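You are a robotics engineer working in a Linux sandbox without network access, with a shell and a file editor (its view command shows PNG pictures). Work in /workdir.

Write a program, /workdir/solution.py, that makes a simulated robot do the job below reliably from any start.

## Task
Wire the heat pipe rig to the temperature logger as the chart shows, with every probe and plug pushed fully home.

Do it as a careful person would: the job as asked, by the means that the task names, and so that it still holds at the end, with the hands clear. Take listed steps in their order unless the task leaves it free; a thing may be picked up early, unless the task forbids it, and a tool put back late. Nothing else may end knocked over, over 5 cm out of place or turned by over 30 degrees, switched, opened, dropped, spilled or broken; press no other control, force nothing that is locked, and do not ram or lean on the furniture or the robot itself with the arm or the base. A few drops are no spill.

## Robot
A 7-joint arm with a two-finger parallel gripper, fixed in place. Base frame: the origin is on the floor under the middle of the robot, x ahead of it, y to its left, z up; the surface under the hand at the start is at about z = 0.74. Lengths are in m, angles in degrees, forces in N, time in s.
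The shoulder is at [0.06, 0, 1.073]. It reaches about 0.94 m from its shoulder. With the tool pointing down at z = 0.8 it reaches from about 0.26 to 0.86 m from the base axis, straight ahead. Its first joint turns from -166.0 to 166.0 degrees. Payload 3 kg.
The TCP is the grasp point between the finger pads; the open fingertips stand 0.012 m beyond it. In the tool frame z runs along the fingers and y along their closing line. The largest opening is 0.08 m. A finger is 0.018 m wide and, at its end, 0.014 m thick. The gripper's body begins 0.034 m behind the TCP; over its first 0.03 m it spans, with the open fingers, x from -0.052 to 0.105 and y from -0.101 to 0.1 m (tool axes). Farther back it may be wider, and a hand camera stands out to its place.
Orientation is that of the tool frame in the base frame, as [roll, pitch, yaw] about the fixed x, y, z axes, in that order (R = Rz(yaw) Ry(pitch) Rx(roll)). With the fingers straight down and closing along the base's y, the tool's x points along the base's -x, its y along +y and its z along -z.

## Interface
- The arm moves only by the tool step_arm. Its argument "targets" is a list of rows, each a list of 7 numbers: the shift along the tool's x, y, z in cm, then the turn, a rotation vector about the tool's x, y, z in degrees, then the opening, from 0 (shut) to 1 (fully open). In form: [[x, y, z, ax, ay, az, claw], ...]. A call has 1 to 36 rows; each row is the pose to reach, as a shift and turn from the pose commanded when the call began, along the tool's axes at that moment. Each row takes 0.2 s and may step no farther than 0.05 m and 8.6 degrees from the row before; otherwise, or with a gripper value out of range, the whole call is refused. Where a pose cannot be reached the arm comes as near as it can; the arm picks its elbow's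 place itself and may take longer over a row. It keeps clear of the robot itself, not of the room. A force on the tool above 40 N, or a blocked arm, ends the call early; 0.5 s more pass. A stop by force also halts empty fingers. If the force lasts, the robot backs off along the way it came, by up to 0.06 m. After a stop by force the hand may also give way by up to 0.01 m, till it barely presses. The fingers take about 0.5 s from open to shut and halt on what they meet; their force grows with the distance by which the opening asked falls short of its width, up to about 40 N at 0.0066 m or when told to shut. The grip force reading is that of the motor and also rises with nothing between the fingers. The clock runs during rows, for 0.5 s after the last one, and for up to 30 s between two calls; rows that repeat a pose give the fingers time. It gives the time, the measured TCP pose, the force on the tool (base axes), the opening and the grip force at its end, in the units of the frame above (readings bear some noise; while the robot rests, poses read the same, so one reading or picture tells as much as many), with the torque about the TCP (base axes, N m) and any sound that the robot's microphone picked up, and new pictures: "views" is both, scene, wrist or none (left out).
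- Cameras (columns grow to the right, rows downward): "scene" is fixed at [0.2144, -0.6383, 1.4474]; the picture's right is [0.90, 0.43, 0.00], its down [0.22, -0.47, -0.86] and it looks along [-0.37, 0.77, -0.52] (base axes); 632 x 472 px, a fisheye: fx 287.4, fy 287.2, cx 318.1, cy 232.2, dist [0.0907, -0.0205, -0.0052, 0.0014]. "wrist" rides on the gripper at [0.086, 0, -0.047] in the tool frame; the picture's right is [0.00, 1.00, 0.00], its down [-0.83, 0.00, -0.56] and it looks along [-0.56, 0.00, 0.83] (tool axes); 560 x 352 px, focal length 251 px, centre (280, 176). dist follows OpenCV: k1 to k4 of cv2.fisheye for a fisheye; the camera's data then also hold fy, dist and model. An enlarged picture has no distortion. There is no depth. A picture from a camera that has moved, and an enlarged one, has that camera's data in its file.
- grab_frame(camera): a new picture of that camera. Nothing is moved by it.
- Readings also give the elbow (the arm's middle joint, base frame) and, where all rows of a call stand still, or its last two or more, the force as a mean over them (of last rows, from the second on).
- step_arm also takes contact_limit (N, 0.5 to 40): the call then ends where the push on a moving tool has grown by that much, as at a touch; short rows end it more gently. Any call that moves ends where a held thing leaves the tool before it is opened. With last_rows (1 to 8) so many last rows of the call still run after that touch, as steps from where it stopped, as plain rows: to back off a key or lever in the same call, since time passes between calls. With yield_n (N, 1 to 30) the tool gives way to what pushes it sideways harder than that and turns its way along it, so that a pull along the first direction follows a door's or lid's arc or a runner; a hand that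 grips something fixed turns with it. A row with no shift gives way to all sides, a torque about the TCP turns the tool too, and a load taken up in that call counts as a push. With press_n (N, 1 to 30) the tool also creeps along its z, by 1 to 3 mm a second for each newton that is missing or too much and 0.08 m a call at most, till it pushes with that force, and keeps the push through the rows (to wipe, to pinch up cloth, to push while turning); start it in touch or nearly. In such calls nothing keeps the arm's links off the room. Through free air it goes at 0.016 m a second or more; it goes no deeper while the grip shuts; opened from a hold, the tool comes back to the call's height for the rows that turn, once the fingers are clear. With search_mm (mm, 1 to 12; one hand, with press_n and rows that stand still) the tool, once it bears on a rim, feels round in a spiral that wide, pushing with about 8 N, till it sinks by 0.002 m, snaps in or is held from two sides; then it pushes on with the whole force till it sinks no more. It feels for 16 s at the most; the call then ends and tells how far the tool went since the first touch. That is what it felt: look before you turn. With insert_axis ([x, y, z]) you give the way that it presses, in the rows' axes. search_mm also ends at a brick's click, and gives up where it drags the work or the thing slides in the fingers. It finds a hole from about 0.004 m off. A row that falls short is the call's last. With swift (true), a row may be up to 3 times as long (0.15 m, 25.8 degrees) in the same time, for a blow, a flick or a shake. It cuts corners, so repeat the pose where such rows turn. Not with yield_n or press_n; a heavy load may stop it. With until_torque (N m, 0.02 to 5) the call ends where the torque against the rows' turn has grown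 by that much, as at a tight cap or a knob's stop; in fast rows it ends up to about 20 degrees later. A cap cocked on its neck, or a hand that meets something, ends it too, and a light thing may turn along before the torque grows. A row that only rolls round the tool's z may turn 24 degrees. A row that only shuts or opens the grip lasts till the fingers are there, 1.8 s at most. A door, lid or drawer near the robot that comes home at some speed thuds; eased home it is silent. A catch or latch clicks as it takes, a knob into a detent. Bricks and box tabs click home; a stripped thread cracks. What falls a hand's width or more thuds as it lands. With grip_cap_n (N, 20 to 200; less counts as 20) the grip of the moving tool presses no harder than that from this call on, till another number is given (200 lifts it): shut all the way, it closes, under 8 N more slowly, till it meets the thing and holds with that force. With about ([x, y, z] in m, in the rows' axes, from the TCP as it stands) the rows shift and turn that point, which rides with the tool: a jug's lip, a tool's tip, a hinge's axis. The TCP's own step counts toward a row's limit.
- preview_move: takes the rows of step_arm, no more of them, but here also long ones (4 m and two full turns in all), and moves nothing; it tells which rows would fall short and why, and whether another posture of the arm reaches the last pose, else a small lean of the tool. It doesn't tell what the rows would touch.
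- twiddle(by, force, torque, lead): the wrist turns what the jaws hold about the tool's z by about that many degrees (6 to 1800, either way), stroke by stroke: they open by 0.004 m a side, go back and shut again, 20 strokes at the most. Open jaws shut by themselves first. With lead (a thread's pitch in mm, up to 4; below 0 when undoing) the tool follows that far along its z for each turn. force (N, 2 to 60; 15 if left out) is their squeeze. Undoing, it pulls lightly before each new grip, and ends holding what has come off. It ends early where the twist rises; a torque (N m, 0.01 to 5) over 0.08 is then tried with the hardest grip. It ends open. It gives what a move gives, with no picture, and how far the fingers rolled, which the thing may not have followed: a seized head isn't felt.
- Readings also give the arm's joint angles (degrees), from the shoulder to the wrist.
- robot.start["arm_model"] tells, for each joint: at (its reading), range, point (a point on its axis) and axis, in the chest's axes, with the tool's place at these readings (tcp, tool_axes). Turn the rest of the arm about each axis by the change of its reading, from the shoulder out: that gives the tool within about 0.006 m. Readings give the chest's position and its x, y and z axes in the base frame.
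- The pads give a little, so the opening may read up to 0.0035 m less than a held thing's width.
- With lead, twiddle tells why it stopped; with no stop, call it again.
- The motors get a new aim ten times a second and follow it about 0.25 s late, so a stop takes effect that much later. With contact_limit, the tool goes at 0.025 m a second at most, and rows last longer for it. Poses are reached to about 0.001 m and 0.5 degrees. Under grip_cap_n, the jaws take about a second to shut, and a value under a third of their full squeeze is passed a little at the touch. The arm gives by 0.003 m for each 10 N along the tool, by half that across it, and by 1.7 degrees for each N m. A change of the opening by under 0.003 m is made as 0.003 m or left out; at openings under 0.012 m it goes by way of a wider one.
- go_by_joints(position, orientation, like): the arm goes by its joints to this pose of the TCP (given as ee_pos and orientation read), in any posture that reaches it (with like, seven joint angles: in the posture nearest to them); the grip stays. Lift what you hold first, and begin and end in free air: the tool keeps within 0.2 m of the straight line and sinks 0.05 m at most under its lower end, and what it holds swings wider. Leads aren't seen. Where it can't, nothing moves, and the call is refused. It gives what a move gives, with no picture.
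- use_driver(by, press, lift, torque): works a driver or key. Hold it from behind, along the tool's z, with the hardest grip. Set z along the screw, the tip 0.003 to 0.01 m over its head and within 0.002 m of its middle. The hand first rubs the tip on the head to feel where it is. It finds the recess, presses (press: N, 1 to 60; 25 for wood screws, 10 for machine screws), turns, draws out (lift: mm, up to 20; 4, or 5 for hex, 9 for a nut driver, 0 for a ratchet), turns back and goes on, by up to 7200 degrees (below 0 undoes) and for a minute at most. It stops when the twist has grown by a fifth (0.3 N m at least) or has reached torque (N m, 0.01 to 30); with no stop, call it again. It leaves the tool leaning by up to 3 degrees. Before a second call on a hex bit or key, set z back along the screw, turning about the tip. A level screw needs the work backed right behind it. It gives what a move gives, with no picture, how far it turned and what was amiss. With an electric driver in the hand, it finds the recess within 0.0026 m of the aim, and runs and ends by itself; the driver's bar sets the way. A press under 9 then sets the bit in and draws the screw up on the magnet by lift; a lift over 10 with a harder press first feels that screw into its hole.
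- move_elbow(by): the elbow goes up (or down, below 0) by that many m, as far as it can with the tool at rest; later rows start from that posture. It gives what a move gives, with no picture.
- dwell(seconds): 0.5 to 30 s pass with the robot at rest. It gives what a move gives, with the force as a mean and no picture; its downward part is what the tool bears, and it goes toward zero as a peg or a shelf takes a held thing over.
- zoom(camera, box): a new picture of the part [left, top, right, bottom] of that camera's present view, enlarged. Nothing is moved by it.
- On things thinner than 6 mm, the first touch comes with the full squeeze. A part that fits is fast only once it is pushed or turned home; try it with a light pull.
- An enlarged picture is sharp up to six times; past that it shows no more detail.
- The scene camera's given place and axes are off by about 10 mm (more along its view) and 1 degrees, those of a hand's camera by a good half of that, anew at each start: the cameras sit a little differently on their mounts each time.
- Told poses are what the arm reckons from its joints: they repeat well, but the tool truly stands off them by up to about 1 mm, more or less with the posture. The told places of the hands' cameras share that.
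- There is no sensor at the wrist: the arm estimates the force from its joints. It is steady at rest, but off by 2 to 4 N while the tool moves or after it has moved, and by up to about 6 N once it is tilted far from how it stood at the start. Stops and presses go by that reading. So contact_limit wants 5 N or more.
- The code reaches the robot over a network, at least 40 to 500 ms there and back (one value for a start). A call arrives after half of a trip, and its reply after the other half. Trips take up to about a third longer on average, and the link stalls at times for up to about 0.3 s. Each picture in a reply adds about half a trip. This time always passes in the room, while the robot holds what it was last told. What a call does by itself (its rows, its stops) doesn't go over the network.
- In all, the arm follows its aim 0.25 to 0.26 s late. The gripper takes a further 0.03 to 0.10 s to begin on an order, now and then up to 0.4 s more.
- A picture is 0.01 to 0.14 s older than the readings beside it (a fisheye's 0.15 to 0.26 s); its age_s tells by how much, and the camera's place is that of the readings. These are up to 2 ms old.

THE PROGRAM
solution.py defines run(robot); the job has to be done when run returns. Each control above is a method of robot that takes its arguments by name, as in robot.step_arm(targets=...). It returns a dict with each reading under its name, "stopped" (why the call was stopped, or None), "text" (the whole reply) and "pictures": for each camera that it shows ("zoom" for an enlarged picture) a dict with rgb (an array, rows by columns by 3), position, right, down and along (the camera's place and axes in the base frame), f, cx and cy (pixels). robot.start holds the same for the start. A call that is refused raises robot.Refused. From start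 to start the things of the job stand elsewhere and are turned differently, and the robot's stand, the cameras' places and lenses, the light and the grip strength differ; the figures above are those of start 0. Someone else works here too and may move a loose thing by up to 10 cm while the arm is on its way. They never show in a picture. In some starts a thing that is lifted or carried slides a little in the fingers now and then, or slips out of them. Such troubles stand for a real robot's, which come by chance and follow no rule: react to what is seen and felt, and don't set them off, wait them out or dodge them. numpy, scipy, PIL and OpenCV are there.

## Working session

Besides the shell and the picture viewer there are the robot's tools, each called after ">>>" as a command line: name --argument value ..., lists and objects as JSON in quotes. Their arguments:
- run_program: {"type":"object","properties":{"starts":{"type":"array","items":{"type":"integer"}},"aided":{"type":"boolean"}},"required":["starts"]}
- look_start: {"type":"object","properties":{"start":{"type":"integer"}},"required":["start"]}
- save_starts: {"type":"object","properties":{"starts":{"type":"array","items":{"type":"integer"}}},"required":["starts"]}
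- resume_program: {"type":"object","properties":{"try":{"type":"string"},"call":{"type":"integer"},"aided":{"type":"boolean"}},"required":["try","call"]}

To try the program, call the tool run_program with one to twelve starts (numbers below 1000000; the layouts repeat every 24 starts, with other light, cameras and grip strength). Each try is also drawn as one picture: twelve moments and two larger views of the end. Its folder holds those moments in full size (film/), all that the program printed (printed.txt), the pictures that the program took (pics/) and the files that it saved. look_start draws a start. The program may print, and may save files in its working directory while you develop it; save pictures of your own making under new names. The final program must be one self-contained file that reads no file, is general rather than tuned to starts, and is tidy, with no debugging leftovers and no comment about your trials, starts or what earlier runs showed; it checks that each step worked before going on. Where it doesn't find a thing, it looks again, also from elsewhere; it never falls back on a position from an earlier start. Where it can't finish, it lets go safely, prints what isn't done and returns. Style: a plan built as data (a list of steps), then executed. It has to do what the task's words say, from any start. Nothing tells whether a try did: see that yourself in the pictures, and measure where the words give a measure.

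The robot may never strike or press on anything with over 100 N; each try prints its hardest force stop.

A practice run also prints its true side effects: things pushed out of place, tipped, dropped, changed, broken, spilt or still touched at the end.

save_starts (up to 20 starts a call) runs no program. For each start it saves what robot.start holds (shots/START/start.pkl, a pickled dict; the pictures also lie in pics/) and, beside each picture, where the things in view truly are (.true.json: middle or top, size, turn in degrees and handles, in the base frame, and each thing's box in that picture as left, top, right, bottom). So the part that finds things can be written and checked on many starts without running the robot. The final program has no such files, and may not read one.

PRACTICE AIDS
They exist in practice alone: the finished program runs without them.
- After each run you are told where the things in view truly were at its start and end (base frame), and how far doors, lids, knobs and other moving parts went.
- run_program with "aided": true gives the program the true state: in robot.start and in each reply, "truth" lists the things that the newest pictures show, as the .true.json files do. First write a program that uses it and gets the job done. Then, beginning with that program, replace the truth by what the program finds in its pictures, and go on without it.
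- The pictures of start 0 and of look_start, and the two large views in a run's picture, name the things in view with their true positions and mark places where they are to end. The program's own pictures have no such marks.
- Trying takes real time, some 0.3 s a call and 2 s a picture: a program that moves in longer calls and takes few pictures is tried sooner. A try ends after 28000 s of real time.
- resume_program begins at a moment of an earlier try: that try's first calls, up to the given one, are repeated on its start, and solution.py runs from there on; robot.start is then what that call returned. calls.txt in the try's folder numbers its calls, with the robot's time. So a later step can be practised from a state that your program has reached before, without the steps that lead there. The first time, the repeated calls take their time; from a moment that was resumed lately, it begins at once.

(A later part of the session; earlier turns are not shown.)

```bash
cd /workdir && cat src/b_units.py src/c_ends.py
```

```text
# ---------------------------------------------------------------- the rig and the logger

@dataclass(frozen=True)
class Unit:
    """The rig or the logger: a box with a row of five sockets in its upright front face."""
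    name: str
    pitch: float
    holes: tuple                # their places along the face
    extent: tuple               # half width, depth, height
    middle: np.ndarray = None   # of the middle socket's mouth
    heading: float = 0.0        # the way a plug goes in

    def point(self, along, out=0.0, up=0.0):
        """From the middle socket: to the right along the face, out in front of it, and up."""
        along, out, up = (np.asarray(v, float)[..., None] for v in (along, out, up))
        return self.middle + along * direction(self.heading - 90) - out * direction(self.heading) + up * UP

    def local(self, points):
        offset = points - self.middle
        return offset @ direction(self.heading - 90), -offset @ direction(self.heading)

    def socket(self, index):
        return self.point((index - 2) * self.pitch)

    def hole_points(self):
        return self.point(self.holes)


LOGGER = Unit("logger", LOGGER_PITCH, (-2 * LOGGER_PITCH,) + tuple(
    i * LOGGER_PITCH + side * PIN_SPACING / 2 for i in range(-1, 3) for side in (-1, 1)), (0.13, 0.11, 0.1))
RIG = Unit("rig", RIG_PITCH, tuple(i * RIG_PITCH for i in range(-2, 3)), (0.14, 0.07, 0.072))


def best_fit(score, start, stages):
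    """Coarse-to-fine grid search; each stage lists the offsets to try for each parameter."""
    best, value = np.asarray(start, float), -np.inf
    for stage in stages:
        tried = best + grid(*stage)
        values = score(tried)
        best, value = tried[np.argmax(values)], float(values.max())
    return best, value


def placed(poses, model):
    """The model's (ahead, left, z) points set down at each (x, y, heading)."""
    ahead, left = direction(poses[:, 2])[:, None], direction(poses[:, 2] + 90)[:, None]
    origin = np.c_[poses[:, :2], np.zeros(len(poses))][:, None]
    return origin + model[:, :1] * ahead + model[:, 1:2] * left + model[:, 2:] * UP


def spot_logger(view):
    """The logger, known by one red and four yellow labels in a row on a dark face; or None."""
    height = NOMINAL_TABLE + LABEL_HEIGHT
    red, yellow = redness(view.rgb), yellowness(view.rgb)
    r, _, b = np.moveaxis(view.rgb, -1, 0)
    navy = ramp((b - r) / (b + 8), 0.05, 0.25).astype(np.float32)
    patch = grid([0.0], span(0.016, 0.004), height + span(0.004, 0.004))
    labels = [patch - [0, i * LOGGER_PITCH, 0] for i in range(5)]
    gaps = grid([0.0], -(np.arange(4) + 0.5) * LOGGER_PITCH, height + span(0.004, 0.004))
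    below = grid([0.0], -0.1 + span(0.11, 0.01), height - np.array([0.014, 0.03, 0.04]))

    def score(poses):
        def mean(image, model):
            return sample(image, view.project(placed(poses, model))).mean(1)
        parts = [mean(red, labels[0])] + [mean(yellow, label) for label in labels[1:]] + [mean(navy, below)]
        facing = np.sum((poses[:, :2] - view.position[:2]) * direction(poses[:, 2])[:, :2], 1) > 0.02
        return (np.prod(parts, 0) ** (1 / 6) - 0.5 * mean(yellow, gaps)) * facing

    fits = [best_fit(score, [*seed[:2], 0], [([0], [0], np.arange(0, 360, 1.5)),
                                             (span(0.009, 0.003), span(0.009, 0.003), span(3, 0.75))])
            for seed in view.on_level(blobs(blur(red, 1.0) > 0.2, 3)[:30], height)]
    (x, y, heading), value = max(fits, key=lambda fit: fit[1], default=((0, 0, 0), 0))
    if value < 0.25:
        return None
    supply = np.array([x, y, NOMINAL_TABLE + SOCKET_HEIGHT])
    return replace(LOGGER, middle=supply + 2 * LOGGER_PITCH * direction(heading - 90), heading=wrap(heading))


def spot_rig(view, logger):
    """The rig, known by a rust-red block and four pale ones, each with a dark hole; or None."""
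    height = logger.middle[2]
    light = np.log(grey(view.rgb) + 10)
    red = redness(view.rgb)
    around = np.array([[0, 0.008, 0], [0, -0.008, 0], [0, 0, 0.008], [0, 0, -0.008],
                       [0, 0.014, -0.01], [0, -0.014, -0.01]])
    holes = np.array([[0, -i * RIG_PITCH, height] for i in range(5)])

    def score(poses):
        def values(image, model):
            return sample(image, view.project(placed(poses, model)))
        rims = values(light, (holes[1:, None] + around).reshape(-1, 3)).reshape(len(poses), 4, -1)
        darker = np.clip(rims.min(2) - values(light, holes[1:]), -0.1, 0.6)
        return darker.mean(1) * values(red, holes[0] + around).mean(1)

    seeds = view.on_level(blobs(blur(red, 1.5) > 0.5, 40)[:8], height)
    fits = [best_fit(score, [*seed[:2], logger.heading],
                     [(span(0.05, 0.002), span(0.05, 0.002), span(12, 1.0)),
                      (span(0.002, 0.0005), span(0.002, 0.0005), span(1, 0.25))])
            for seed in seeds if abs(logger.local(seed)[1]) < 0.15]
    (x, y, heading), value = max(fits, key=lambda fit: fit[1], default=((0, 0, 0), 0))
    if value < 0.15:
        return None
    return replace(RIG, middle=np.array([x, y, height]) + 2 * RIG_PITCH * direction(heading - 90), heading=heading)


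def find_holes(view, unit, slack):
    """{hole's index: pixel} for the unit's open holes; the unit may stand off by the slack."""
    step, near = 0.00025, 12
    along, up = span(unit.extent[0] + 3 * slack, step), span(2 * slack + 0.008, step)
    face = unit.point(along[None], 0, up[:, None])
    light = np.log(grey(sample(view.rgb, view.project(face))) + 10)
    radii = np.hypot(*np.meshgrid(span(0.005, step), span(0.005, step)))
    inner, rim = radii < 0.0018, (radii > 0.0026) & (radii < 0.004)
    response = cv2.filter2D(light, -1, (rim / rim.sum() - inner / inner.sum()).astype(np.float32))
    response *= view.shows(face, 6)
    rough = blur(np.clip(response, 0, 0.5), 4)
    holes = np.array([[0, -place, 0] for place in unit.holes])

    def on_face(poses):
        rays = placed(poses[:, [0, 1, 3]], holes) + poses[:, None, 2:3] * UP - view.position
        inward = direction(unit.heading)
        points = view.position + rays * ((unit.middle - view.position) @ inward / (rays @ inward))[..., None]
        return np.stack([unit.local(points)[0] - along[0], points[..., 2] - unit.middle[2] - up[0]], -1) / step

    offsets = span(slack, 0.001)
    fit, _ = best_fit(lambda poses: sample(rough, on_face(poses)).sum(1), [*unit.middle, unit.heading],
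                      [(offsets, offsets, offsets, span(150 * slack, 0.75))])
    found = {}
    for index, (column, row) in enumerate(np.round(on_face(fit[None])[0]).astype(int) - near):
        window = response[max(row, 0):row + 2 * near + 1, max(column, 0):column + 2 * near + 1]
        if window.shape != (2 * near + 1, 2 * near + 1) or window.max() < 0.15:
            continue
        weights = np.maximum(window - 0.5 * window.max(), 0)
        j, i = (np.indices(window.shape) * weights).sum((1, 2)) / weights.sum()
        if np.hypot(i - near, j - near) < near / 2:
            found[index] = view.project(unit.point(along[column] + i * step, 0, up[row] + j * step))
    return found


def adjust(units, sightings):
    """Fits the units' places and the camera's mount to the holes seen: (units, mount, error)."""
    def moved(x):
        return [replace(unit, middle=np.array([*(unit.middle[:2] + x[7 + 3 * k:9 + 3 * k]), units[0].middle[2] + x[6]]),
                        heading=unit.heading + np.degrees(x[9 + 3 * k])) for k, unit in enumerate(units)]

    def misses(x):
        holes = [unit.hole_points() for unit in moved(x)]
        return np.concatenate([
            (view.remounted(x[:6]).project(holes[k][index]) - pixel) / view.scale_at(holes[k][index])
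            for view, k, found in sightings for index, pixel in found.items()])

    def residuals(x):
        table = units[0].middle[2] + x[6] - SOCKET_HEIGHT
        return np.r_[misses(x) / 0.0003, x[:3] / 0.005, x[3:6] / 0.012, (table - NOMINAL_TABLE) / 0.003]

    x = least_squares(residuals, np.zeros(7 + 3 * len(units)), loss="soft_l1", x_scale=0.001).x
    return moved(x), x[:6], float(np.sqrt(np.mean(misses(x) ** 2)))


# ---------------------------------------------------------------- probes and plugs

@dataclass(frozen=True)
class Kind:
    """A kind of end: a box with pins in front and a black boot behind, where the cable leaves."""
    name: str
    width: float
    pin: float
    pin_places: tuple
    body_colour: str
    cable_colour: str


PROBE = Kind("steel probe", 0.016, 0.014, (0.0,), "steel", "yellow")
YELLOW_PLUG = Kind("yellow plug", 0.024, 0.014, (-PIN_SPACING / 2, PIN_SPACING / 2), "yellow", "yellow")
RED_PLUG = Kind("red plug", 0.016, 0.010, (0.0,), "red", "red")

CORNERS = grid([-1, 1], [-1, 1], [-1, 1])
EDGES = np.array([pair for pair in itertools.combinations(range(8), 2)
                  if np.sum(CORNERS[pair[0]] != CORNERS[pair[1]]) == 1])
EDGE_FACES = CORNERS[EDGES].mean(1)


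def body_axes(angles):
    """Ahead, left and up, as columns, for (heading, pitch, roll); pitch lifts the pins."""
    return Rotation.from_euler("ZYX", np.asarray(angles) * [1, -1, 1], degrees=True).as_matrix()


@dataclass(frozen=True, eq=False)
class End:
    """A probe or plug as seen. Its state is its body's (x, y, z, heading, pitch, roll)."""
    kind: Kind
    state: np.ndarray
    score: float = 0.0

    @property
    def centre(self):
        return self.state[:3]

    @property
    def heading(self):
        return self.state[3]

    @property
    def boot(self):
        return self.points([-BODY_LENGTH / 2 - BOOT_LENGTH, 0, 0])

    def points(self, model):
        return self.centre + np.asarray(model) @ body_axes(self.state[3:]).T

    def overlaps(self, other):
        """Whether the two would have their bodies or their boots in one place."""
        model = [[0, 0, 0], [-(BODY_LENGTH + BOOT_LENGTH) / 2, 0, 0]]
        return bool(np.any(np.linalg.norm(self.points(model) - other.points(model), axis=1) < [0.013, 0.009]))

    def surroundings(self, margin):
        return self.centre + CORNERS * [margin, margin, BODY_HEIGHT]


class Sight:
    """What a view shows of leads: their colours and their edges."""

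    def __init__(self, view, spot):
        self.view = view
        self.millimetre = view.scale_at(spot) / 1000
        rgb = blur(view.rgb, max(0.6, 0.25 * self.millimetre))
        bright = rgb.max(-1)
        r, g, b = np.moveaxis(rgb, -1, 0)
        warm = ramp((r - b) / (r + 8), 0.17, 0.4) * ramp(r, 25, 45)
        yellow = warm * ramp((g - b) / np.maximum(r - b, 1), 0.3, 0.55)
        black = ramp(bright / np.percentile(bright[::4, ::4], 70), 0.5, 0.25)
        self.colours = {"yellow": yellow, "red": warm - yellow, "black": black, "steel": 1 - warm}
        light = np.log(rgb + 25)
        dx, dy = (cv2.Sobel(light, -1, *order) * self.millimetre / 8 for order in ((1, 0), (0, 1)))
        tensor = np.stack([(dx * dx).mean(-1), 2 * (dx * dy).mean(-1), (dy * dy).mean(-1)], -1)
        self.edges = tensor / (tensor[..., :1] + tensor[..., 2:] + 0.09 ** 2)
        self.colourless_edges = self.edges * self.shrunk(self.colours["steel"], 2)[..., None]

    def shrunk(self, image, millimetres):
        return cv2.erode(image, np.ones((int(millimetres * self.millimetre) | 1,) * 2, np.uint8))

    def pixels(self, states, model):
        """Where the model's points show, for a body in each of these states."""
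        flat = np.reshape(model, (-1, 3)) if np.ndim(model) < 4 else np.reshape(model, (len(states), -1, 3))
        points = states[:, None, :3] + flat @ body_axes(states[:, 3:]).transpose(0, 2, 1)
        return self.view.project(points).reshape((len(states),) + np.shape(model)[-3:-1] + (2,))

    def share(self, colour, states, model):
        return sample(self.colours[colour], self.pixels(states, model))

    def sharpness(self, edges, states, lines):
        """How clear an edge runs along each of the model's lines."""
        ends = self.pixels(states, lines)
        run = ends[:, :, 1:] - ends[:, :, :1]
        x, y = np.moveaxis(run[:, :, 0] / (np.linalg.norm(run, axis=-1) + 1e-6), -1, 0)
        tensor = sample(edges, ends[:, :, :1] + run * np.linspace(0.05, 0.95, 7)[:, None]).mean(2)
        return tensor[..., 0] * y * y - tensor[..., 1] * x * y + tensor[..., 2] * x * x

    def outline(self, kind, states):
        """The lines of the rounded body's twelve edges as seen, and how many faces show at each."""
        core = np.array([BODY_LENGTH, kind.width, BODY_HEIGHT]) / 2 - ROUNDING
        eye = np.einsum("ni,nij->nj", self.view.position - states[:, :3], body_axes(states[:, 3:]))
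        faces_seen = np.sum(eye[:, None] * EDGE_FACES > core + ROUNDING, -1)
        grazing = np.cross(eye[:, None] - EDGE_FACES * core, EDGE_FACES == 0)
        grazing *= np.sign(np.sum(grazing * EDGE_FACES, -1, keepdims=True))
        outward = np.where(faces_seen[..., None] == 1, grazing, EDGE_FACES)
        outward = outward / (np.linalg.norm(outward, axis=-1, keepdims=True) + 1e-9)
        return (CORNERS * core)[EDGES] + ROUNDING * outward[:, :, None], faces_seen

    def score(self, kind, states):
        """How well an end of this kind in each of these states matches the picture, from 0 to 1."""
        lines, faces_seen = self.outline(kind, states)
        if kind is PROBE:       # its sides mirror the table, so the rim of its top face counts most
            edges, weights = self.colourless_edges, np.where(EDGE_FACES[:, 2] > 0, 1, 0.25) * (faces_seen > 0)
        else:
            edges, weights = self.edges, np.choose(faces_seen, [0, 1, 0.15])
        weights = weights * np.where(EDGE_FACES[:, 0] == 0, 1.5, np.where(EDGE_FACES[:, 2] == 0, 0.4, 1))
        outline = np.sum(self.sharpness(edges, states, lines) * weights, 1) / weights.sum(1)
        front, rear = BODY_LENGTH / 2, -BODY_LENGTH / 2
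        pins = self.sharpness(edges, states, [[[front + kind.pin * part, place + side, 0] for part in (0.5, 0.87)]
                                              for place in kind.pin_places for side in (-0.0012, 0.0012)])
        boot = self.share("black", states, grid(rear - np.array([0.003, 0.005, 0.007]), span(0.0015, 0.0015), [0.001]))
        cable = self.share(kind.cable_colour, states,
                           grid(rear - BOOT_LENGTH - np.array([0.003, 0.006]), span(0.001, 0.001), [0]))
        body = self.share(kind.body_colour, states, grid(span(0.012, 0.004), np.linspace(-0.4, 0.4, 4) * kind.width, [0.005]))
        return ramp(body.mean(1), 0, 0.75) * (0.45 * outline + 0.15 * pins.mean(1) + 0.25 * boot.mean(1) + 0.15 * cable.max(1))

    def fit(self, kind, state, *stages):
        """The best match near a state; a stage maps indices of the state to the offsets to try."""
        stages = [[stage.get(i, [0.0]) for i in range(6)] for stage in stages]
        return End(kind, *best_fit(lambda states: self.score(kind, states), state, stages))

    def refit(self, end):
        """The end, found anew near its place; it may lie aslant on something."""
        fits = []
        for rise in (0.0, 0.003, 0.008, 0.016):
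            centre = end.centre + rise * UP
            if rise > 0.004:
                centre = end.centre + (self.view.position - end.centre) * rise / (self.view.position - end.centre)[2]
            fit = self.fit(end.kind, [*centre, *end.state[3:]],
                           {0: span(0.007, 0.001), 1: span(0.007, 0.001), 3: span(6, 3)},
                           {0: span(0.001, 0.0005), 1: span(0.001, 0.0005), 3: span(3, 1), 4: span(15 * (rise > 0), 5)})
            fits.append((fit.score - 0.03 * (rise > 0) - 3 * rise, fit))
        return max(fits, key=lambda fit: fit[0])[1]

    def lying_ends(self, height, allowed):
        """The ends that lie on allowed places with their axes at that height, the surest first."""
        cable = blur(1 - self.colours["steel"], 4 * self.millimetre)
        dark = blur(self.colours["black"], self.millimetre)
        speck = dark + self.shrunk(-self.shrunk(dark, 14), 14)
        boots = blobs((speck > 0.35) & (cable > 0.015), 4 * self.millimetre ** 2)
        seeds = [(kind, boots, (BODY_LENGTH + BOOT_LENGTH) / 2) for kind in (PROBE, YELLOW_PLUG, RED_PLUG)]
        seeds += [(kind, blobs(self.shrunk(self.colours[kind.body_colour], 11) > 0.5), 0.0)
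                  for kind in (YELLOW_PLUG, RED_PLUG)]
        found, headings = [], np.arange(0, 360, 5.0)
        for kind, pixels, offset in seeds:
            spots = self.view.on_level(pixels, height)
            for spot in spots[allowed(spots)][:40]:
                states = np.c_[spot + offset * direction(headings), headings, np.zeros((len(headings), 2))]
                scores = self.score(kind, states)
                if scores.max() > 0.2:
                    found.append(self.fit(kind, states[np.argmax(scores)],
                                          {0: span(0.004, 0.001), 1: span(0.004, 0.001), 3: span(12, 3)},
                                          {0: span(0.001, 0.0005), 1: span(0.001, 0.0005), 3: span(3, 1)}))
        kept = []
        for end in sorted(found, key=lambda end: -end.score - 0.1 * (end.kind is not PROBE)):
            if end.score > LEAST_SCORE and allowed(end.centre) and not any(map(end.overlaps, kept)):
                kept.append(end)
        return kept
```

```bash
cd /workdir && cat src/d_trace.py src/e_grips.py
```

```text
# ---------------------------------------------------------------- following cables

def cable_map(sight, ends):
    """How likely a yellow cable runs at each pixel, in view or hidden under something."""
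    hidden = sight.colours["red"].copy()
    for end in ends:
        box = CORNERS * [BODY_LENGTH / 2 + 0.006, end.kind.width / 2 + 0.001, BODY_HEIGHT / 2] - [0.004, 0, 0]
        cv2.fillConvexPoly(hidden, cv2.convexHull(sight.view.project(end.points(box)).astype(np.int32)), 1)
    return blur(np.maximum(sight.colours["yellow"], 0.7 * hidden), 0.7 * sight.millimetre)


def follow_cable(view, cables, level, start, targets):
    """For each target, the cost of the smoothest cable of a lead's length that leads to it."""
    step, turns = 0.004, span(18, 3)

    def outlet(end):
        """Where its cable seems to begin on the table, and how much of the cable that leaves out."""
        seen = view.on_level(view.project(end.boot), level)
        return seen, (end.boot - seen) @ direction(end.heading) + 0.25 * (end.boot[2] - level)

    origin, length = outlet(start)
    offsets = grid(span(0.002, 0.001), span(15, 3))
    places = origin + offsets[:, :1] * direction(start.heading + 90)
    headings, costs = start.heading + 180 + offsets[:, 1], np.zeros(len(offsets))
    tolerance = 0.005 + 0.3 * (start.boot[2] - level)
    outlets, best = [outlet(target) for target in targets], np.full(len(targets), NO_CABLE)
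    while length < CABLE_LENGTH + 0.08:
        length += step
        headings = (headings[:, None] + turns).ravel()
        places = np.repeat(places, len(turns), 0) + step * direction(headings)
        costs = (costs[:, None] + (turns / 9) ** 2).ravel() + 2.5 * ramp(sample(cables, view.project(places)), 0.8, 0.1)
        order = np.argsort(costs)
        cells = np.round(np.c_[places[order, :2] / 0.0015, headings[order] / 6]) @ [1e7, 1e3, 1]
        keep = order[np.sort(np.unique(cells, return_index=True)[1])][:1500]
        places, headings, costs = places[keep], headings[keep], costs[keep]
        for k, (target, (goal, extra)) in enumerate(zip(targets, outlets)):
            ahead, aside = (goal - places) @ direction(target.heading), (goal - places) @ direction(target.heading + 90)
            misfit = np.minimum(((length + ahead + extra - CABLE_LENGTH) / tolerance) ** 2, 25)
            total = costs + misfit + (aside / 0.003) ** 2 + (wrap(headings - target.heading) / 20) ** 2
            best[k] = np.min(total[np.abs(ahead) < step], initial=best[k])
    return best


def pair_up(costs):
    """For each row, its column in the cheapest one-to-one pairing, and the cost of doing otherwise."""
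    def cheapest(table):
        rows, columns = linear_sum_assignment(table)
        return columns, table[rows, columns].sum()

    columns, total = cheapest(costs)
    margins = []
    for row, column in enumerate(columns):
        barred = costs.copy()
        barred[row, column] = 1e6
        margins.append(cheapest(barred)[1] - total)
    return columns, np.array(margins)


# ---------------------------------------------------------------- choosing grips and places

HAND_HULL = np.vstack([grid([-0.052], span(0.03, 0.015), [-0.04]),
                       grid(span(0.03, 0.02) * 0.75, span(0.103, 0.0103), [-0.034, -0.064]),
                       grid([0.06, 0.105], span(0.06, 0.02), [-0.034, -0.064]),
                       grid([-0.009, 0.009], span(0.04, 0.01), [-0.012, 0.012])])


@dataclass(frozen=True)
class Hold:
    """A way to hold an end. Only a straight hold leaves the pins free to go into a socket."""
    turn: float                 # of the end against the hand
    tilt: float
    back: float                 # of the TCP from the body's middle
    lift: float                 # of the TCP over the body's middle
    gap: float                  # under the fingers
    width: float
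    play: float                 # between the open fingers and the body
    cost: float
    skew: float = 0.0           # of the hand against the end, till the fingers turn it square

    @property
    def straight(self):
        return self.turn == 0

    @property
    def opening(self):
        return self.width + self.play + 0.0005 * abs(self.skew)

    def hand_pose(self, centre, heading):
        facing = heading - self.turn
        return pose(centre - self.back * direction(facing) + self.lift * UP, facing, self.tilt)

    def finger_prints(self, goal):
        """Points under the open fingers and under their way in."""
        aside = np.linspace(self.width / 2 + 0.002, self.opening / 2 + 0.014, 7)
        ahead = 0.012 * np.sin(np.radians(self.tilt)) + span(0.009, 0.003)
        model = grid(ahead, np.r_[-aside, aside], [-self.lift])
        return placed(goal[None, [0, 1, 3]], model)[0] + goal[2] * UP


def holds_for(kind, straight_tilt):
    """The ways to hold such an end, the best first."""
    def lift(tilt, gap):        # with the fingers' lowest corner so far over the table
        return 0.012 * np.cos(np.radians(tilt)) + 0.009 * np.sin(np.radians(tilt)) + gap - BODY_HEIGHT / 2

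    choices = itertools.product((((0, straight_tilt), 0), ((180, RIG_TILT), 3)), ((0.0, 0), (0.005, 0.5)),
                                ((0.0012, 0), (0.0052, 0.3)), ((0.013, 0), (0.007, 0.5)))
    across = [Hold(turn, tilt, back + tilt / 4600, lift(tilt, gap), gap, kind.width, play, sum(costs))
              for ((turn, tilt), back, gap, play), costs in (zip(*choice) for choice in choices)]
    lengthwise = [Hold(turn, tilt, kind.width / 2 + back, height, 0.005, BODY_LENGTH, 0.013, cost) for turn in (90, -90)
                  for tilt, back, height, cost in ((23, 0.002, 0.0125, 3), (30, 0.004, 0.011, 3.5))]
    return across + lengthwise


@dataclass
class Bench:
    """The two units, and the ends that sit in their sockets."""
    rig: Unit
    logger: Unit
    seated: dict = field(default_factory=dict)

    @property
    def table(self):
        return self.logger.middle[2] - SOCKET_HEIGHT

    @property
    def heading(self):
        return self.logger.heading

    def point(self, along, out, height=0.0):
        """From midway between the units, on the table: to the right, out in front, and up."""
        return self.logger.point(self.logger.local(self.rig.middle)[0] / 2 + along, out, height - SOCKET_HEIGHT)

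    def local(self, points):
        along, out = self.logger.local(points)
        along = along - self.logger.local(self.rig.middle)[0] / 2
        return along, np.where(along > 0, out, self.rig.local(points)[1])

    def on_table(self, points):
        along, out = self.local(points)
        return (np.abs(along) < 0.65) & (out > 0.005) & (out < TABLE_DEPTH)

    def room(self, goal):
        """How far the hand stays off the units' faces and the seated ends at this pose."""
        hull = goal[:3] + HAND_HULL @ tool_axes(*goal[3:]).T
        along, out = self.local(hull)
        for end in self.seated.values():
            beside = np.abs(along - self.local(end.centre)[0]) < end.kind.width / 2 + 0.008
            out = out - (BODY_LENGTH + BOOT_LENGTH) * (beside & (hull[:, 2] < end.centre[2] + 0.012))
        return out.min()

    def admits(self, goal, margin=0.003):
        return spare_reach(goal) > 0.008 and wrist_allows(goal) and self.room(goal) > margin


class Scene:
    """The loose ends in a view, and what lies around them."""

    def __init__(self, bench, view, spot):
        self.bench, self.view, self.sight = bench, view, Sight(view, spot)
        self.ends = self.sight.lying_ends(bench.table + BODY_HEIGHT / 2, self.may_lie_at)

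    def may_lie_at(self, points):
        allowed = self.bench.on_table(points)
        for end in self.bench.seated.values():
            for part in (end.centre, end.boot):
                seeming = self.view.on_level(self.view.project(part), self.bench.table + BODY_HEIGHT / 2)
                allowed &= np.linalg.norm(points - seeming, axis=-1) > 0.014
        return allowed

    def of_kind(self, kind):
        return [end for end in self.ends if end.kind is kind]

    def cables_around(self, end):
        """A picture of the cables, less this end and the start of its own cable."""
        cables = 1 - self.sight.colours["steel"]
        body = CORNERS * [BODY_LENGTH / 2 + 0.001, end.kind.width / 2 + 0.001, BODY_HEIGHT / 2]
        stub = CORNERS * [0.015, 0.005, 0.003] - [BODY_LENGTH / 2 + BOOT_LENGTH + 0.012, 0, 0]
        for part in (body, stub):
            cv2.fillConvexPoly(cables, cv2.convexHull(np.round(self.view.project(end.points(part))).astype(np.int32)), 0)
        return cables

    def cover(self, cables, points):
        points = np.array(points)
        points[..., 2] = self.bench.table + 0.004
        return float(sample(cables, self.view.project(points), outside=0.1).mean())

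    def on_other_ends(self, end, points, margin):
        for other in self.ends:
            if not other.overlaps(end) and np.linalg.norm(other.centre - points[0]) < 0.12:
                ahead, aside, _ = np.abs((points - other.centre) @ body_axes(other.state[3:])).T
                if np.any((ahead < BODY_LENGTH / 2 + 0.004 + margin) & (aside < other.kind.width / 2 + margin)):
                    return True
        return False

    def best_hold(self, end, tilt, tried=()):
        """The hold that meets least on its way down, preferring those not tried yet; or None."""
        cables, options = self.cables_around(end), []
        for plain, skew in itertools.product(holds_for(end.kind, tilt), span(30, 5)):
            hold = replace(plain, skew=skew)
            goal = hold.hand_pose(end.centre, end.heading + skew)
            if self.bench.admits(goal):
                prints = hold.finger_prints(goal)
                cover = self.cover(cables, prints)
                cost = hold.cost + (skew / 9) ** 2 + 8 * self.on_other_ends(end, prints, 0.001)
                cost += 6 * cover + 2 * (hold.gap < 0.004 and cover > 0.01)
                cost += sum(2.0 * (old.turn == hold.turn) + 1.0 * (replace(old, skew=0) == plain) for old in tried)
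                options.append((cost, hold))
        return min(options, key=lambda option: option[0], default=(0, None))[1]

    def free_place(self, end, hold, pull=0.0):
        """(centre, heading) of a bare spot where a straight hold has room, the lead pulled so far."""
        bench, cables, options = self.bench, self.cables_around(end), []
        along, _ = bench.local(end.centre)
        straight = holds_for(end.kind, LOGGER_TILT)[0]
        bed = grid(np.linspace(-0.025, 0.03, 12), np.linspace(-1, 1, 7) * (end.kind.width / 2 + 0.004), [0])
        side = np.sign(wrap(end.heading - bench.heading)) or 1
        for shift, out, turn in grid(span(0.15, 0.015), np.arange(0.16, TABLE_DEPTH - 0.07, 0.008), [90, 70]):
            centre, heading = bench.point(along + shift, out, BODY_HEIGHT / 2), bench.heading + side * turn
            gain = (centre - end.centre) @ direction(end.heading)
            if gain >= pull - 0.06 * (pull == 0) and abs(along + shift) < 0.5:
                options.append((15 * np.linalg.norm(centre - end.centre) + 15 * max(-gain, 0), centre, heading))
        best = (np.inf, None)
        for cost, centre, heading in sorted(options, key=lambda option: option[0]):
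            if cost > best[0]:
                break
            laid, regrip = End(end.kind, np.r_[centre, heading, 0, 0]), straight.hand_pose(centre, heading)
            goal = hold.hand_pose(centre, heading)
            prints = np.vstack([straight.finger_prints(regrip), hold.finger_prints(goal)])
            cost += 25 * self.cover(cables, laid.points(bed)) + 6 * self.cover(cables, prints)
            cost += 10 * self.on_other_ends(end, np.vstack([laid.points(bed), prints]), 0.006)
            if cost < best[0] and bench.admits(goal) and bench.admits(regrip) and spare_reach(regrip) > 0.025:
                best = (cost, (centre, heading))
        return best[1]
```

```bash
cd /workdir && cat src/f_job.py src/dev_rec.py build.sh dv.py
```

```text
# ---------------------------------------------------------------- the job

@dataclass(frozen=True)
class Socket:
    label: str
    unit: str
    index: int
    kind: Kind


RIG_SOCKETS = [Socket("HEATER", "rig", 0, RED_PLUG)] + [Socket(label, "rig", i + 1, PROBE) for i, label in enumerate("ABCD")]
LOGGER_SOCKETS = [Socket("SUPPLY", "logger", 0, RED_PLUG)] + [Socket(f"CH {i}", "logger", i, YELLOW_PLUG) for i in range(1, 5)]


class Job:
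    """The steps of the job, and what the robot has learnt of the bench so far."""

    def __init__(self, robot):
        self.robot, self.arm, self.camera = robot, Arm(robot), Camera(robot)
        self.bench = None
        self.chart = []

    # Finding and measuring.

    def find_bench(self):
        arm, camera = self.arm, self.camera
        arm.opening = FULL_OPENING
        logger = spot_logger(camera.view(self.robot.start["pictures"]["wrist"]))
        for side, tilt in itertools.product((15, 65, -35, 115, -85), (10, 25)):
            if logger is None:
                arm.travel(pose(0.42 * direction(side) + 1.1 * UP, side, tilt), 1.1)
                logger = spot_logger(camera.look())
            for lean, distance in ((50, 0.42), (42, 0.36), (55, 0.5)) if logger else ():
                arm.travel(camera_pose(logger.point(-0.17), logger.heading, lean, distance), 1.0)
                view = camera.look()
                logger = spot_logger(view) or logger
                rig = spot_rig(view, logger)
                if rig:
                    self.bench = Bench(rig, logger)
                    table = self.bench.point(*grid(span(0.25, 0.01), 0.1 + span(0.08, 0.01)).T)
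                    camera.learn_colour_cast(view, table)
                    arm.straighten()
                    return
            logger = None
        raise Trouble("the rig and the logger were not found")

    def read_chart(self):
        self.chart = [(RIG_SOCKETS[a], LOGGER_SOCKETS[b]) for a, b in enumerate((0, 2, 1, 4, 3))]

    def measure_sockets(self):
        """Finds the sockets and the camera's true mount from close views of the holes."""
        units, views = [self.bench.rig, self.bench.logger], []
        rounds = ([(1, 25, 58), (1, -25, 58), (0, 40, 55), (0, 0, 28), (0, -40, 55), (0, 0, 66)],
                  [(0, 20, 45), (0, -20, 45), (1, 0, 45), (1, -15, 65)])
        for viewpoints in rounds:
            self.camera.mount = np.zeros(6)
            for k, turn, lean in viewpoints:
                goal = camera_pose(units[k].middle, units[k].heading + turn, lean, 0.21)
                if spare_reach(goal) > 0.01:
                    self.arm.travel(goal, 0.0)
                    self.arm.raise_elbow()
                    face = units[k].point(*grid([-0.15, 0.15], [0], [-0.025, 0.04]).T)
                    views.append((self.camera.look_at(self.arm, face), k))
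            mount = np.zeros(6)
            for slack in (0.018, 0.008, 0.002):
                sightings = [(view, k, find_holes(view.remounted(mount), units[k], slack)) for view, k in views]
                units, mount, error = adjust(units, sightings)
            counts = [sum(len(found) >= 4 for _, k, found in sightings if k == unit) for unit in (0, 1)]
            if error < 0.0005 and min(counts) >= 2:
                self.bench, self.camera.mount = Bench(*units), mount
                return
        raise Trouble("the sockets could not be measured")

    def survey(self, viewpoint=0):
        """The whole table, seen from high above."""
        along, turn = ((0, 0), (-0.12, 0), (0.12, 0))[viewpoint % 3]
        spot = self.bench.point(along - 0.02, 0.08)
        self.arm.travel(camera_pose(spot, self.bench.heading + turn, 18, 0.56), self.bench.table + 0.15, opening=FULL_OPENING)
        self.arm.straighten()
        return Scene(self.bench, self.camera.panorama(rows=(0, 1)), self.bench.point(0, 0.15))

    # Handling one end.

    def pick_up(self, scene, end, tilt, tried):
        """Takes the end after a last close look at it. Gives the hold and the end as then seen."""
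        arm, bench = self.arm, self.bench
        for _ in range(3):
            hold = scene.best_hold(end, tilt, tried)
            if hold is None:
                raise Trouble(f"the {end.kind.name} lies out of the hand's reach")
            hover = hold.hand_pose(end.centre + HOVER * UP, end.heading + hold.skew)
            arm.travel(hover, bench.table + 0.15, opening=FULL_OPENING)
            arm.raise_elbow()
            scene = Scene(bench, self.camera.look_at(arm, end.surroundings(0.045)), end.centre)
            end, planned = scene.sight.refit(end), hold
            if end.score < LEAST_SCORE:
                raise Trouble(f"the {end.kind.name} has moved")
            hold = scene.best_hold(end, tilt, tried)
            if hold and hold.turn == planned.turn:
                break
        if hold is None:
            raise Trouble(f"the {end.kind.name} lies out of the hand's reach")
        tried.append(hold)
        goal = hold.hand_pose(end.centre, end.heading + hold.skew)
        above = pose(goal[:3] + 0.022 * UP, *goal[3:])
        arm.move(pose(goal[:3] + 0.05 * UP, *goal[3:]), above, opening=hold.opening, speed=0.12)
        if not arm.go(goal, contact_limit=12) and arm.position[2] > goal[2] + 0.003:
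            raise Trouble(f"the fingers met something beside the {end.kind.name}")
        arm.grip(0.0)
        self.check_grip(hold)
        arm.move(arm.at_height(bench.table + CARRY_HEIGHT), speed=0.1)
        self.check_grip(hold)
        return hold, end

    def check_grip(self, hold):
        slack = 0.002 if hold.straight else 0.006
        if abs(self.arm.width + 0.0008 - hold.width) > slack:
            raise Trouble(f"the fingers hold {self.arm.width * 1000:.0f} mm instead of {hold.width * 1000:.0f} mm")

    def lay_down(self, hold, centre, heading):
        arm, goal = self.arm, hold.hand_pose(centre, heading)
        arm.move(pose([*goal[:2], arm.aim[2]], *goal[3:]), pose(goal[:3] + 0.012 * UP, *goal[3:]), speed=0.12)
        arm.go(pose(goal[:3] + 0.001 * UP, *goal[3:]), contact_limit=10)
        self.let_go()

    def let_go(self):
        self.arm.grip(min(self.arm.width + 0.009, FULL_OPENING))
        self.arm.move(self.arm.shifted(0.06 * UP), speed=0.12)

    def home(self, socket):
        """An end as it sits when fully home in the socket."""
        unit = getattr(self.bench, socket.unit)
        centre = unit.socket(socket.index) - BODY_LENGTH / 2 * direction(unit.heading)
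        return End(socket.kind, np.r_[centre, unit.heading, 0, 0])

    def look_in_hand(self, hold):
        arm = self.arm
        centre = arm.position + hold.back * direction(arm.aim[3]) - hold.lift * UP
        self.camera.look_at(arm, centre + CORNERS * [0.028, 0.018, 0.012] @ body_axes([arm.aim[3], 0, 0]).T)

    def insert(self, hold, socket):
        arm, home = self.arm, self.home(socket)
        inward, goal = direction(home.heading), hold.hand_pose(home.centre, home.heading)
        before = pose(goal[:3] - 0.07 * inward, *goal[3:])
        before[2] = self.bench.table + CARRY_HEIGHT
        arm.move(before, speed=0.12)
        arm.raise_elbow()
        self.look_in_hand(hold)
        arm.move(pose(goal[:3] - (socket.kind.pin + 0.025) * inward + 0.008 * UP, *goal[3:]),
                 pose(goal[:3] - (socket.kind.pin + 0.006) * inward, *goal[3:]), speed=0.06)
        self.check_grip(hold)
        self.look_in_hand(hold)
        arm.press(inward, press_n=20, search_mm=5)
        snapped, short = "snap" in arm.reading["text"], (goal[:3] - arm.position) @ inward
        print(socket.label, "miss", np.round((goal[:3] - arm.position) @ body_axes(home.state[3:]) * 1000, 1), snapped, end=" ")
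        if short < socket.kind.pin - 0.003:
            bottom = pose(arm.position + max(short, 0) * inward, *goal[3:])
            for beyond in (0.008, 0.012):
                arm.go(pose(bottom[:3] + beyond * inward, *goal[3:]), speed=0.008)
                snapped |= "snap" in arm.reading["text"]
                short = (goal[:3] - arm.position) @ inward
                print("->", round(short * 1000, 1), round(-np.dot(arm.reading["contact_force"], inward)), snapped, end=" ")
                if snapped:
                    break
            arm.go(pose(arm.position, *goal[3:]))
        print()
        if not snapped and short > 0.002:
            arm.move(arm.shifted(-0.03 * inward), before, speed=0.06)
            raise Trouble(f"the {socket.kind.name} did not go into {socket.label}")
        self.bench.seated[socket] = home
        self.let_go()

    def put_aside(self):
        """After a mishap: lays down whatever the fingers hold, and rises."""
        arm, bench = self.arm, self.bench
        if arm.opening == 0 and arm.width > 0.003 and arm.position[2] > bench.table + 0.03:
            along, out = bench.local(arm.position)
            spot = bench.point(along, max(out, 0.16), 0.03)
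            arm.go(pose([*spot[:2], arm.aim[2]], *arm.aim[3:]), pose(spot, *arm.aim[3:]), speed=0.1)
            arm.go(arm.at_height(bench.table + 0.017), contact_limit=10)
        self.let_go()

    def handle(self, scene, end, socket, tried, pull=0.0):
        """Seats the end in the socket if a straight hold on it is to be had; else moves it into the open."""
        try:
            hold, _ = self.pick_up(scene, end, LOGGER_TILT if socket and socket.unit == "logger" else RIG_TILT, tried)
            if socket and hold.straight and not pull:
                self.insert(hold, socket)
            else:
                place = scene.free_place(end, hold, pull) or scene.free_place(end, hold)
                if place is None:
                    raise Trouble(f"there is no free place for the {end.kind.name}")
                print("moved", end.kind.name, hold.turn, hold.skew, np.round(self.bench.local(end.centre), 3), np.round(self.bench.local(place[0]), 3))
                self.lay_down(hold, *place)
                tried.clear()
        except Trouble as trouble:
            print(f"Trying again: {trouble}.")
            self.put_aside()

    # Whole leads.

    def clear_faces(self):
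        """Moves the ends that lie close under the sockets out into the open."""
        tried = []
        for _ in range(12):
            scene = self.survey()
            close = [end for end in scene.ends if end.score > 0.58 and self.bench.local(end.centre)[1] < 0.09
                     and abs(self.bench.local(end.centre)[0]) < 0.36]
            if not close or len(tried) > 2:
                return
            self.handle(scene, max(close, key=lambda end: self.bench.local(end.centre)[1]), None, tried)

    def leads_in(self, scene, rig_socket):
        """(rig end, logger end, certainty) of the leads that could serve this socket."""
        seated = self.bench.seated.get(rig_socket)
        if rig_socket.kind is RED_PLUG:
            ends = sorted(scene.of_kind(RED_PLUG)[:1 if seated else 2], key=lambda end: self.bench.local(end.centre)[0])
            ends = [seated] + ends if seated else ends
            return [(*ends, np.inf)] if len(ends) == 2 else []
        probes, plugs = scene.of_kind(PROBE) + ([seated] if seated else []), scene.of_kind(YELLOW_PLUG)
        if not probes or not plugs:
            return []
        cables = cable_map(scene.sight, scene.ends)
        costs = np.array([follow_cable(scene.view, cables, self.bench.table + 0.003, probe, plugs) for probe in probes])
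        columns, margins = pair_up(np.c_[costs, np.full((len(probes), len(probes)), NO_CABLE - 1)])
        print("   costs", np.round(costs).astype(int).tolist(), np.round(margins))
        return [(probe, plugs[column], margin) for probe, column, margin in zip(probes, columns, margins)
                if column < len(plugs) and (seated is None or probe is seated)]

    def connect(self, rig_socket, logger_socket):
        """Puts one lead between the two sockets."""
        bench, tried, viewpoint = self.bench, [], 0
        for _ in range(14):
            if logger_socket in bench.seated:
                return
            scene = self.survey(viewpoint)
            leads = self.leads_in(scene, rig_socket)
            if not leads:
                viewpoint += 1
                continue
            first, second, certainty = min(leads, key=lambda lead: bench.local(lead[0].centre)[1] + bench.local(lead[1].centre)[1])
            if rig_socket in bench.seated:
                self.handle(scene, second, logger_socket, tried)
                continue
            far = spare_reach(holds_for(second.kind, LOGGER_TILT)[0].hand_pose(second.centre, second.heading)) < 0.03
            self.handle(scene, first, rig_socket, tried, pull=0.05 if far or certainty < 15 else 0.0)
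            if rig_socket in bench.seated:
                tried.clear()
        raise Trouble(f"{rig_socket.label} is not wired to {logger_socket.label}")


def run(robot):
    job = Job(robot)
    job.find_bench()
    job.read_chart()
    job.measure_sockets()
    job.clear_faces()
    for pair in job.chart:
        job.connect(*pair)
    job.survey()


# ---- development recorder (not part of the final program)
import pickle as _pickle, sys as _sys, traceback as _tb
class _Rec:
    def __init__(s, robot):
        s._r = robot; s.start = robot.start; s.Refused = robot.Refused; s.log = [('start', [], {}, robot.start)]
    def __getattr__(s, name):
        f = getattr(s._r, name)
        def call(**kw):
            st = [x.name for x in _tb.extract_stack()[:-1] if 'solution' in x.filename]
            r = f(**kw); s.log.append((name, st, kw, r)); return r
        return call
NOTES = []
def note(tag, **kw):
    NOTES.append((len(_REC.log), tag, kw))
_run = run
def run(robot):
    global _REC
    _REC = _Rec(robot)
    try:
        _run(_REC)
    finally:
        _pickle.dump(_REC.log, open('rec.pkl', 'wb'))
#!/bin/sh
cd /workdir; cat src/[a-y]_*.py $@ src/dev_rec.py > solution.py; python -m py_compile solution.py && wc -l solution.py
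import pickle, numpy as np, cv2, sys, glob
src=''.join(open(f).read() for f in sorted(glob.glob('src/[a-y]_*.py')) )
exec(src)
class Fake:
    def __init__(s,L): s.start=L[0][3]
def load(run):
    L=pickle.load(open(run+'/rec.pkl','rb'))
    rm,rh,lm,lh,mount,gains,err=pickle.load(open(run+'/fit.pkl','rb'))
    rig=replace(RIG,middle=rm,heading=rh); logger=replace(LOGGER,middle=lm,heading=lh)
    cam=Camera(Fake(L)); cam.mount=mount; cam.gains=gains
    P=[(i,list(r['pictures'].values())[0],r) for i,(n,st,kw,r) in enumerate(L) if i and r.get('pictures')]
    return L,rig,logger,cam,P
def save(name,rgb): cv2.imwrite(name,np.clip(rgb,0,255).astype(np.uint8)[:,:,::-1])
KIND={'steel probe':PROBE,'yellow plug':YELLOW_PLUG,'red plug':RED_PLUG}
def true_ends(truth):
    out=[]
    for t in truth:
        if t['name'] in KIND:
            k=KIND[t['name']]; h=t['yaw']+90
            out.append(End(k,np.r_[np.array(t['centre'])-direction(h)*(0 if k is RED_PLUG else 0.002),h,0,0]))
    return out
def draw_end(img,view,e,col=(0,255,0),sc=1):
    half=np.array([BODY_LENGTH,e.kind.width,BODY_HEIGHT])/2
    p=(view.project(e.points(CORNERS*half))+0.5)*sc-0.5
    for a,b in EDGES: cv2.line(img,tuple(np.round(p[a]*16).astype(int)),tuple(np.round(p[b]*16).astype(int)),col,1,cv2.LINE_AA,4)
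    q=(view.project(e.boot)+0.5)*sc-0.5; cv2.circle(img,tuple(np.round(q).astype(int)),2,col,-1)
def u8(rgb): return np.ascontiguousarray(np.clip(rgb,0,255).astype(np.uint8))
def survey9(s):
    L,rig,logger,cam,P=load(f'runs/009_start{s}')
    k=[j for j,(i,p,r) in enumerate(P) if L[i][0]=='grab_frame'][-1]
    whole=cam.view(P[k][1]); times=3
    large=View(cv2.resize(whole.rgb,None,fx=times,fy=times,interpolation=cv2.INTER_CUBIC),whole.position,whole.axes,whole.focal*times,(whole.centre+0.5)*times-0.5)
    for i,p,r in P[k+1:k+7]: large.paste(cam.view(p))
    return L,rig,logger,cam,P,k,large,true_ends(P[k][2]['truth'])
```

```bash
cd /workdir && ./build.sh && cat lg.py ins.py rm.py | cut -c1-220
```

```text
1223 solution.py
"""lg.py RUN lo hi : one line per call"""
import sys,pickle,numpy as np
L=pickle.load(open(sys.argv[1]+'/rec.pkl','rb')); lo=int(sys.argv[2]); hi=int(sys.argv[3]) if len(sys.argv)>3 else len(L)
if lo<0: lo+=len(L)
skip=('run','send','go','move','call','look','zoom','look_at','travel','handle','connect')
for i in range(lo,min(hi,len(L))):
    n,st,kw,r=L[i]
    if n in('zoom','grab_frame') and 'panorama' in st and n=='zoom': continue
    s=f"{i} {n[:9]} {'>'.join(x for x in st if x not in skip)[-34:]}"
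    if 'ee_pos' in r:
        s+=f" t{r['t']} {r['ee_pos']} {r['orientation']} F{r['contact_force']} w{r['grip_width']}"
        if '-j' in sys.argv: s+=f" J{r['joint angles']}"
        for k in r:
            if k.startswith(('out of','heard','the tool went','mean')): s+=f" | {k[:14]}: {r[k]}"
        if r['stopped']: s+=' | '+r['stopped'][:90]
    print(s)
"""per insertion: true plug pose relative to TCP (ahead, left, up mm; tilt)"""
from dv import *
def rel(r,Lr=None):
    p=np.array(r['ee_pos']); A=Rotation.from_euler('xyz',r['orientation'],degrees=True).as_matrix(); h=bearing(A[:,1])-90
    T=[t for t in r.get('truth',[]) if t['name'] in KIND]
    if not T: return '-'
    t=min(T,key=lambda t:np.linalg.norm(np.array(t['centre'])-p)); d=(np.array(t['centre'])-p)@body_axes([h,0,0])*1000
    if t['name']!='red plug': d[0]-=2
    return f"({d[0]:4.1f},{d[1]:4.1f},{d[2]:5.1f}) p{t.get('tilt',0)-90:+d} y{wrap(t['yaw']+90-h):+.0f}"
for run in sys.argv[1:]:
    L=pickle.load(open(run+'/rec.pkl','rb')); print(run)
    for i,(n,st,kw,r) in enumerate(L):
        if 'press' in st:
            prev=[j for j in range(i) if 'ee_pos' in L[j][3]]
            g=[j for j in prev if 'grip' in L[j][1] and 'pick_up' in L[j][1]][-1]
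            nx=[j for j in range(i+1,len(L)) if 'ee_pos' in L[j][3]][0]
            print(i,'grip',rel(L[g][3]),'front',rel(L[prev[-1]][3]),'in',rel(r),'tilt',r['orientation'][1],r.get('heard'),'dt',round(r['t']-L[prev[-1]][3]['t'],1),'J6',r['joint angles'][5],'F',np.round(np.linalg.norm(r['
import sys, pickle, cv2, numpy as np
from mont import montage
L=pickle.load(open(sys.argv[1]+'/rec.pkl','rb'))
cols=int(sys.argv[2]); sc=float(sys.argv[3]); lo=int(sys.argv[4]) if len(sys.argv)>4 else 1; hi=int(sys.argv[5]) if len(sys.argv)>5 else 10**6
flt=sys.argv[6:] 
ims=[];names=[]
for i,(n,st,kw,r) in enumerate(L):
    if lo<=i<=hi and r.get('pictures') and (not flt or any(f in st for f in flt)):
        for c,p in r['pictures'].items():
            im=np.ascontiguousarray(p['rgb'][::-1,::-1,::-1] if p['rgb'].shape[0]==352 else p['rgb'][:,:,::-1])
            ims.append(cv2.resize(im,None,fx=sc,fy=sc,interpolation=cv2.INTER_AREA)); names.append(f"{i} {[s for s in st if s not in ('look','zoom','look_at','run')][-1:]}")
cv2.imwrite('v/a.png',montage(ims,cols,names))
```

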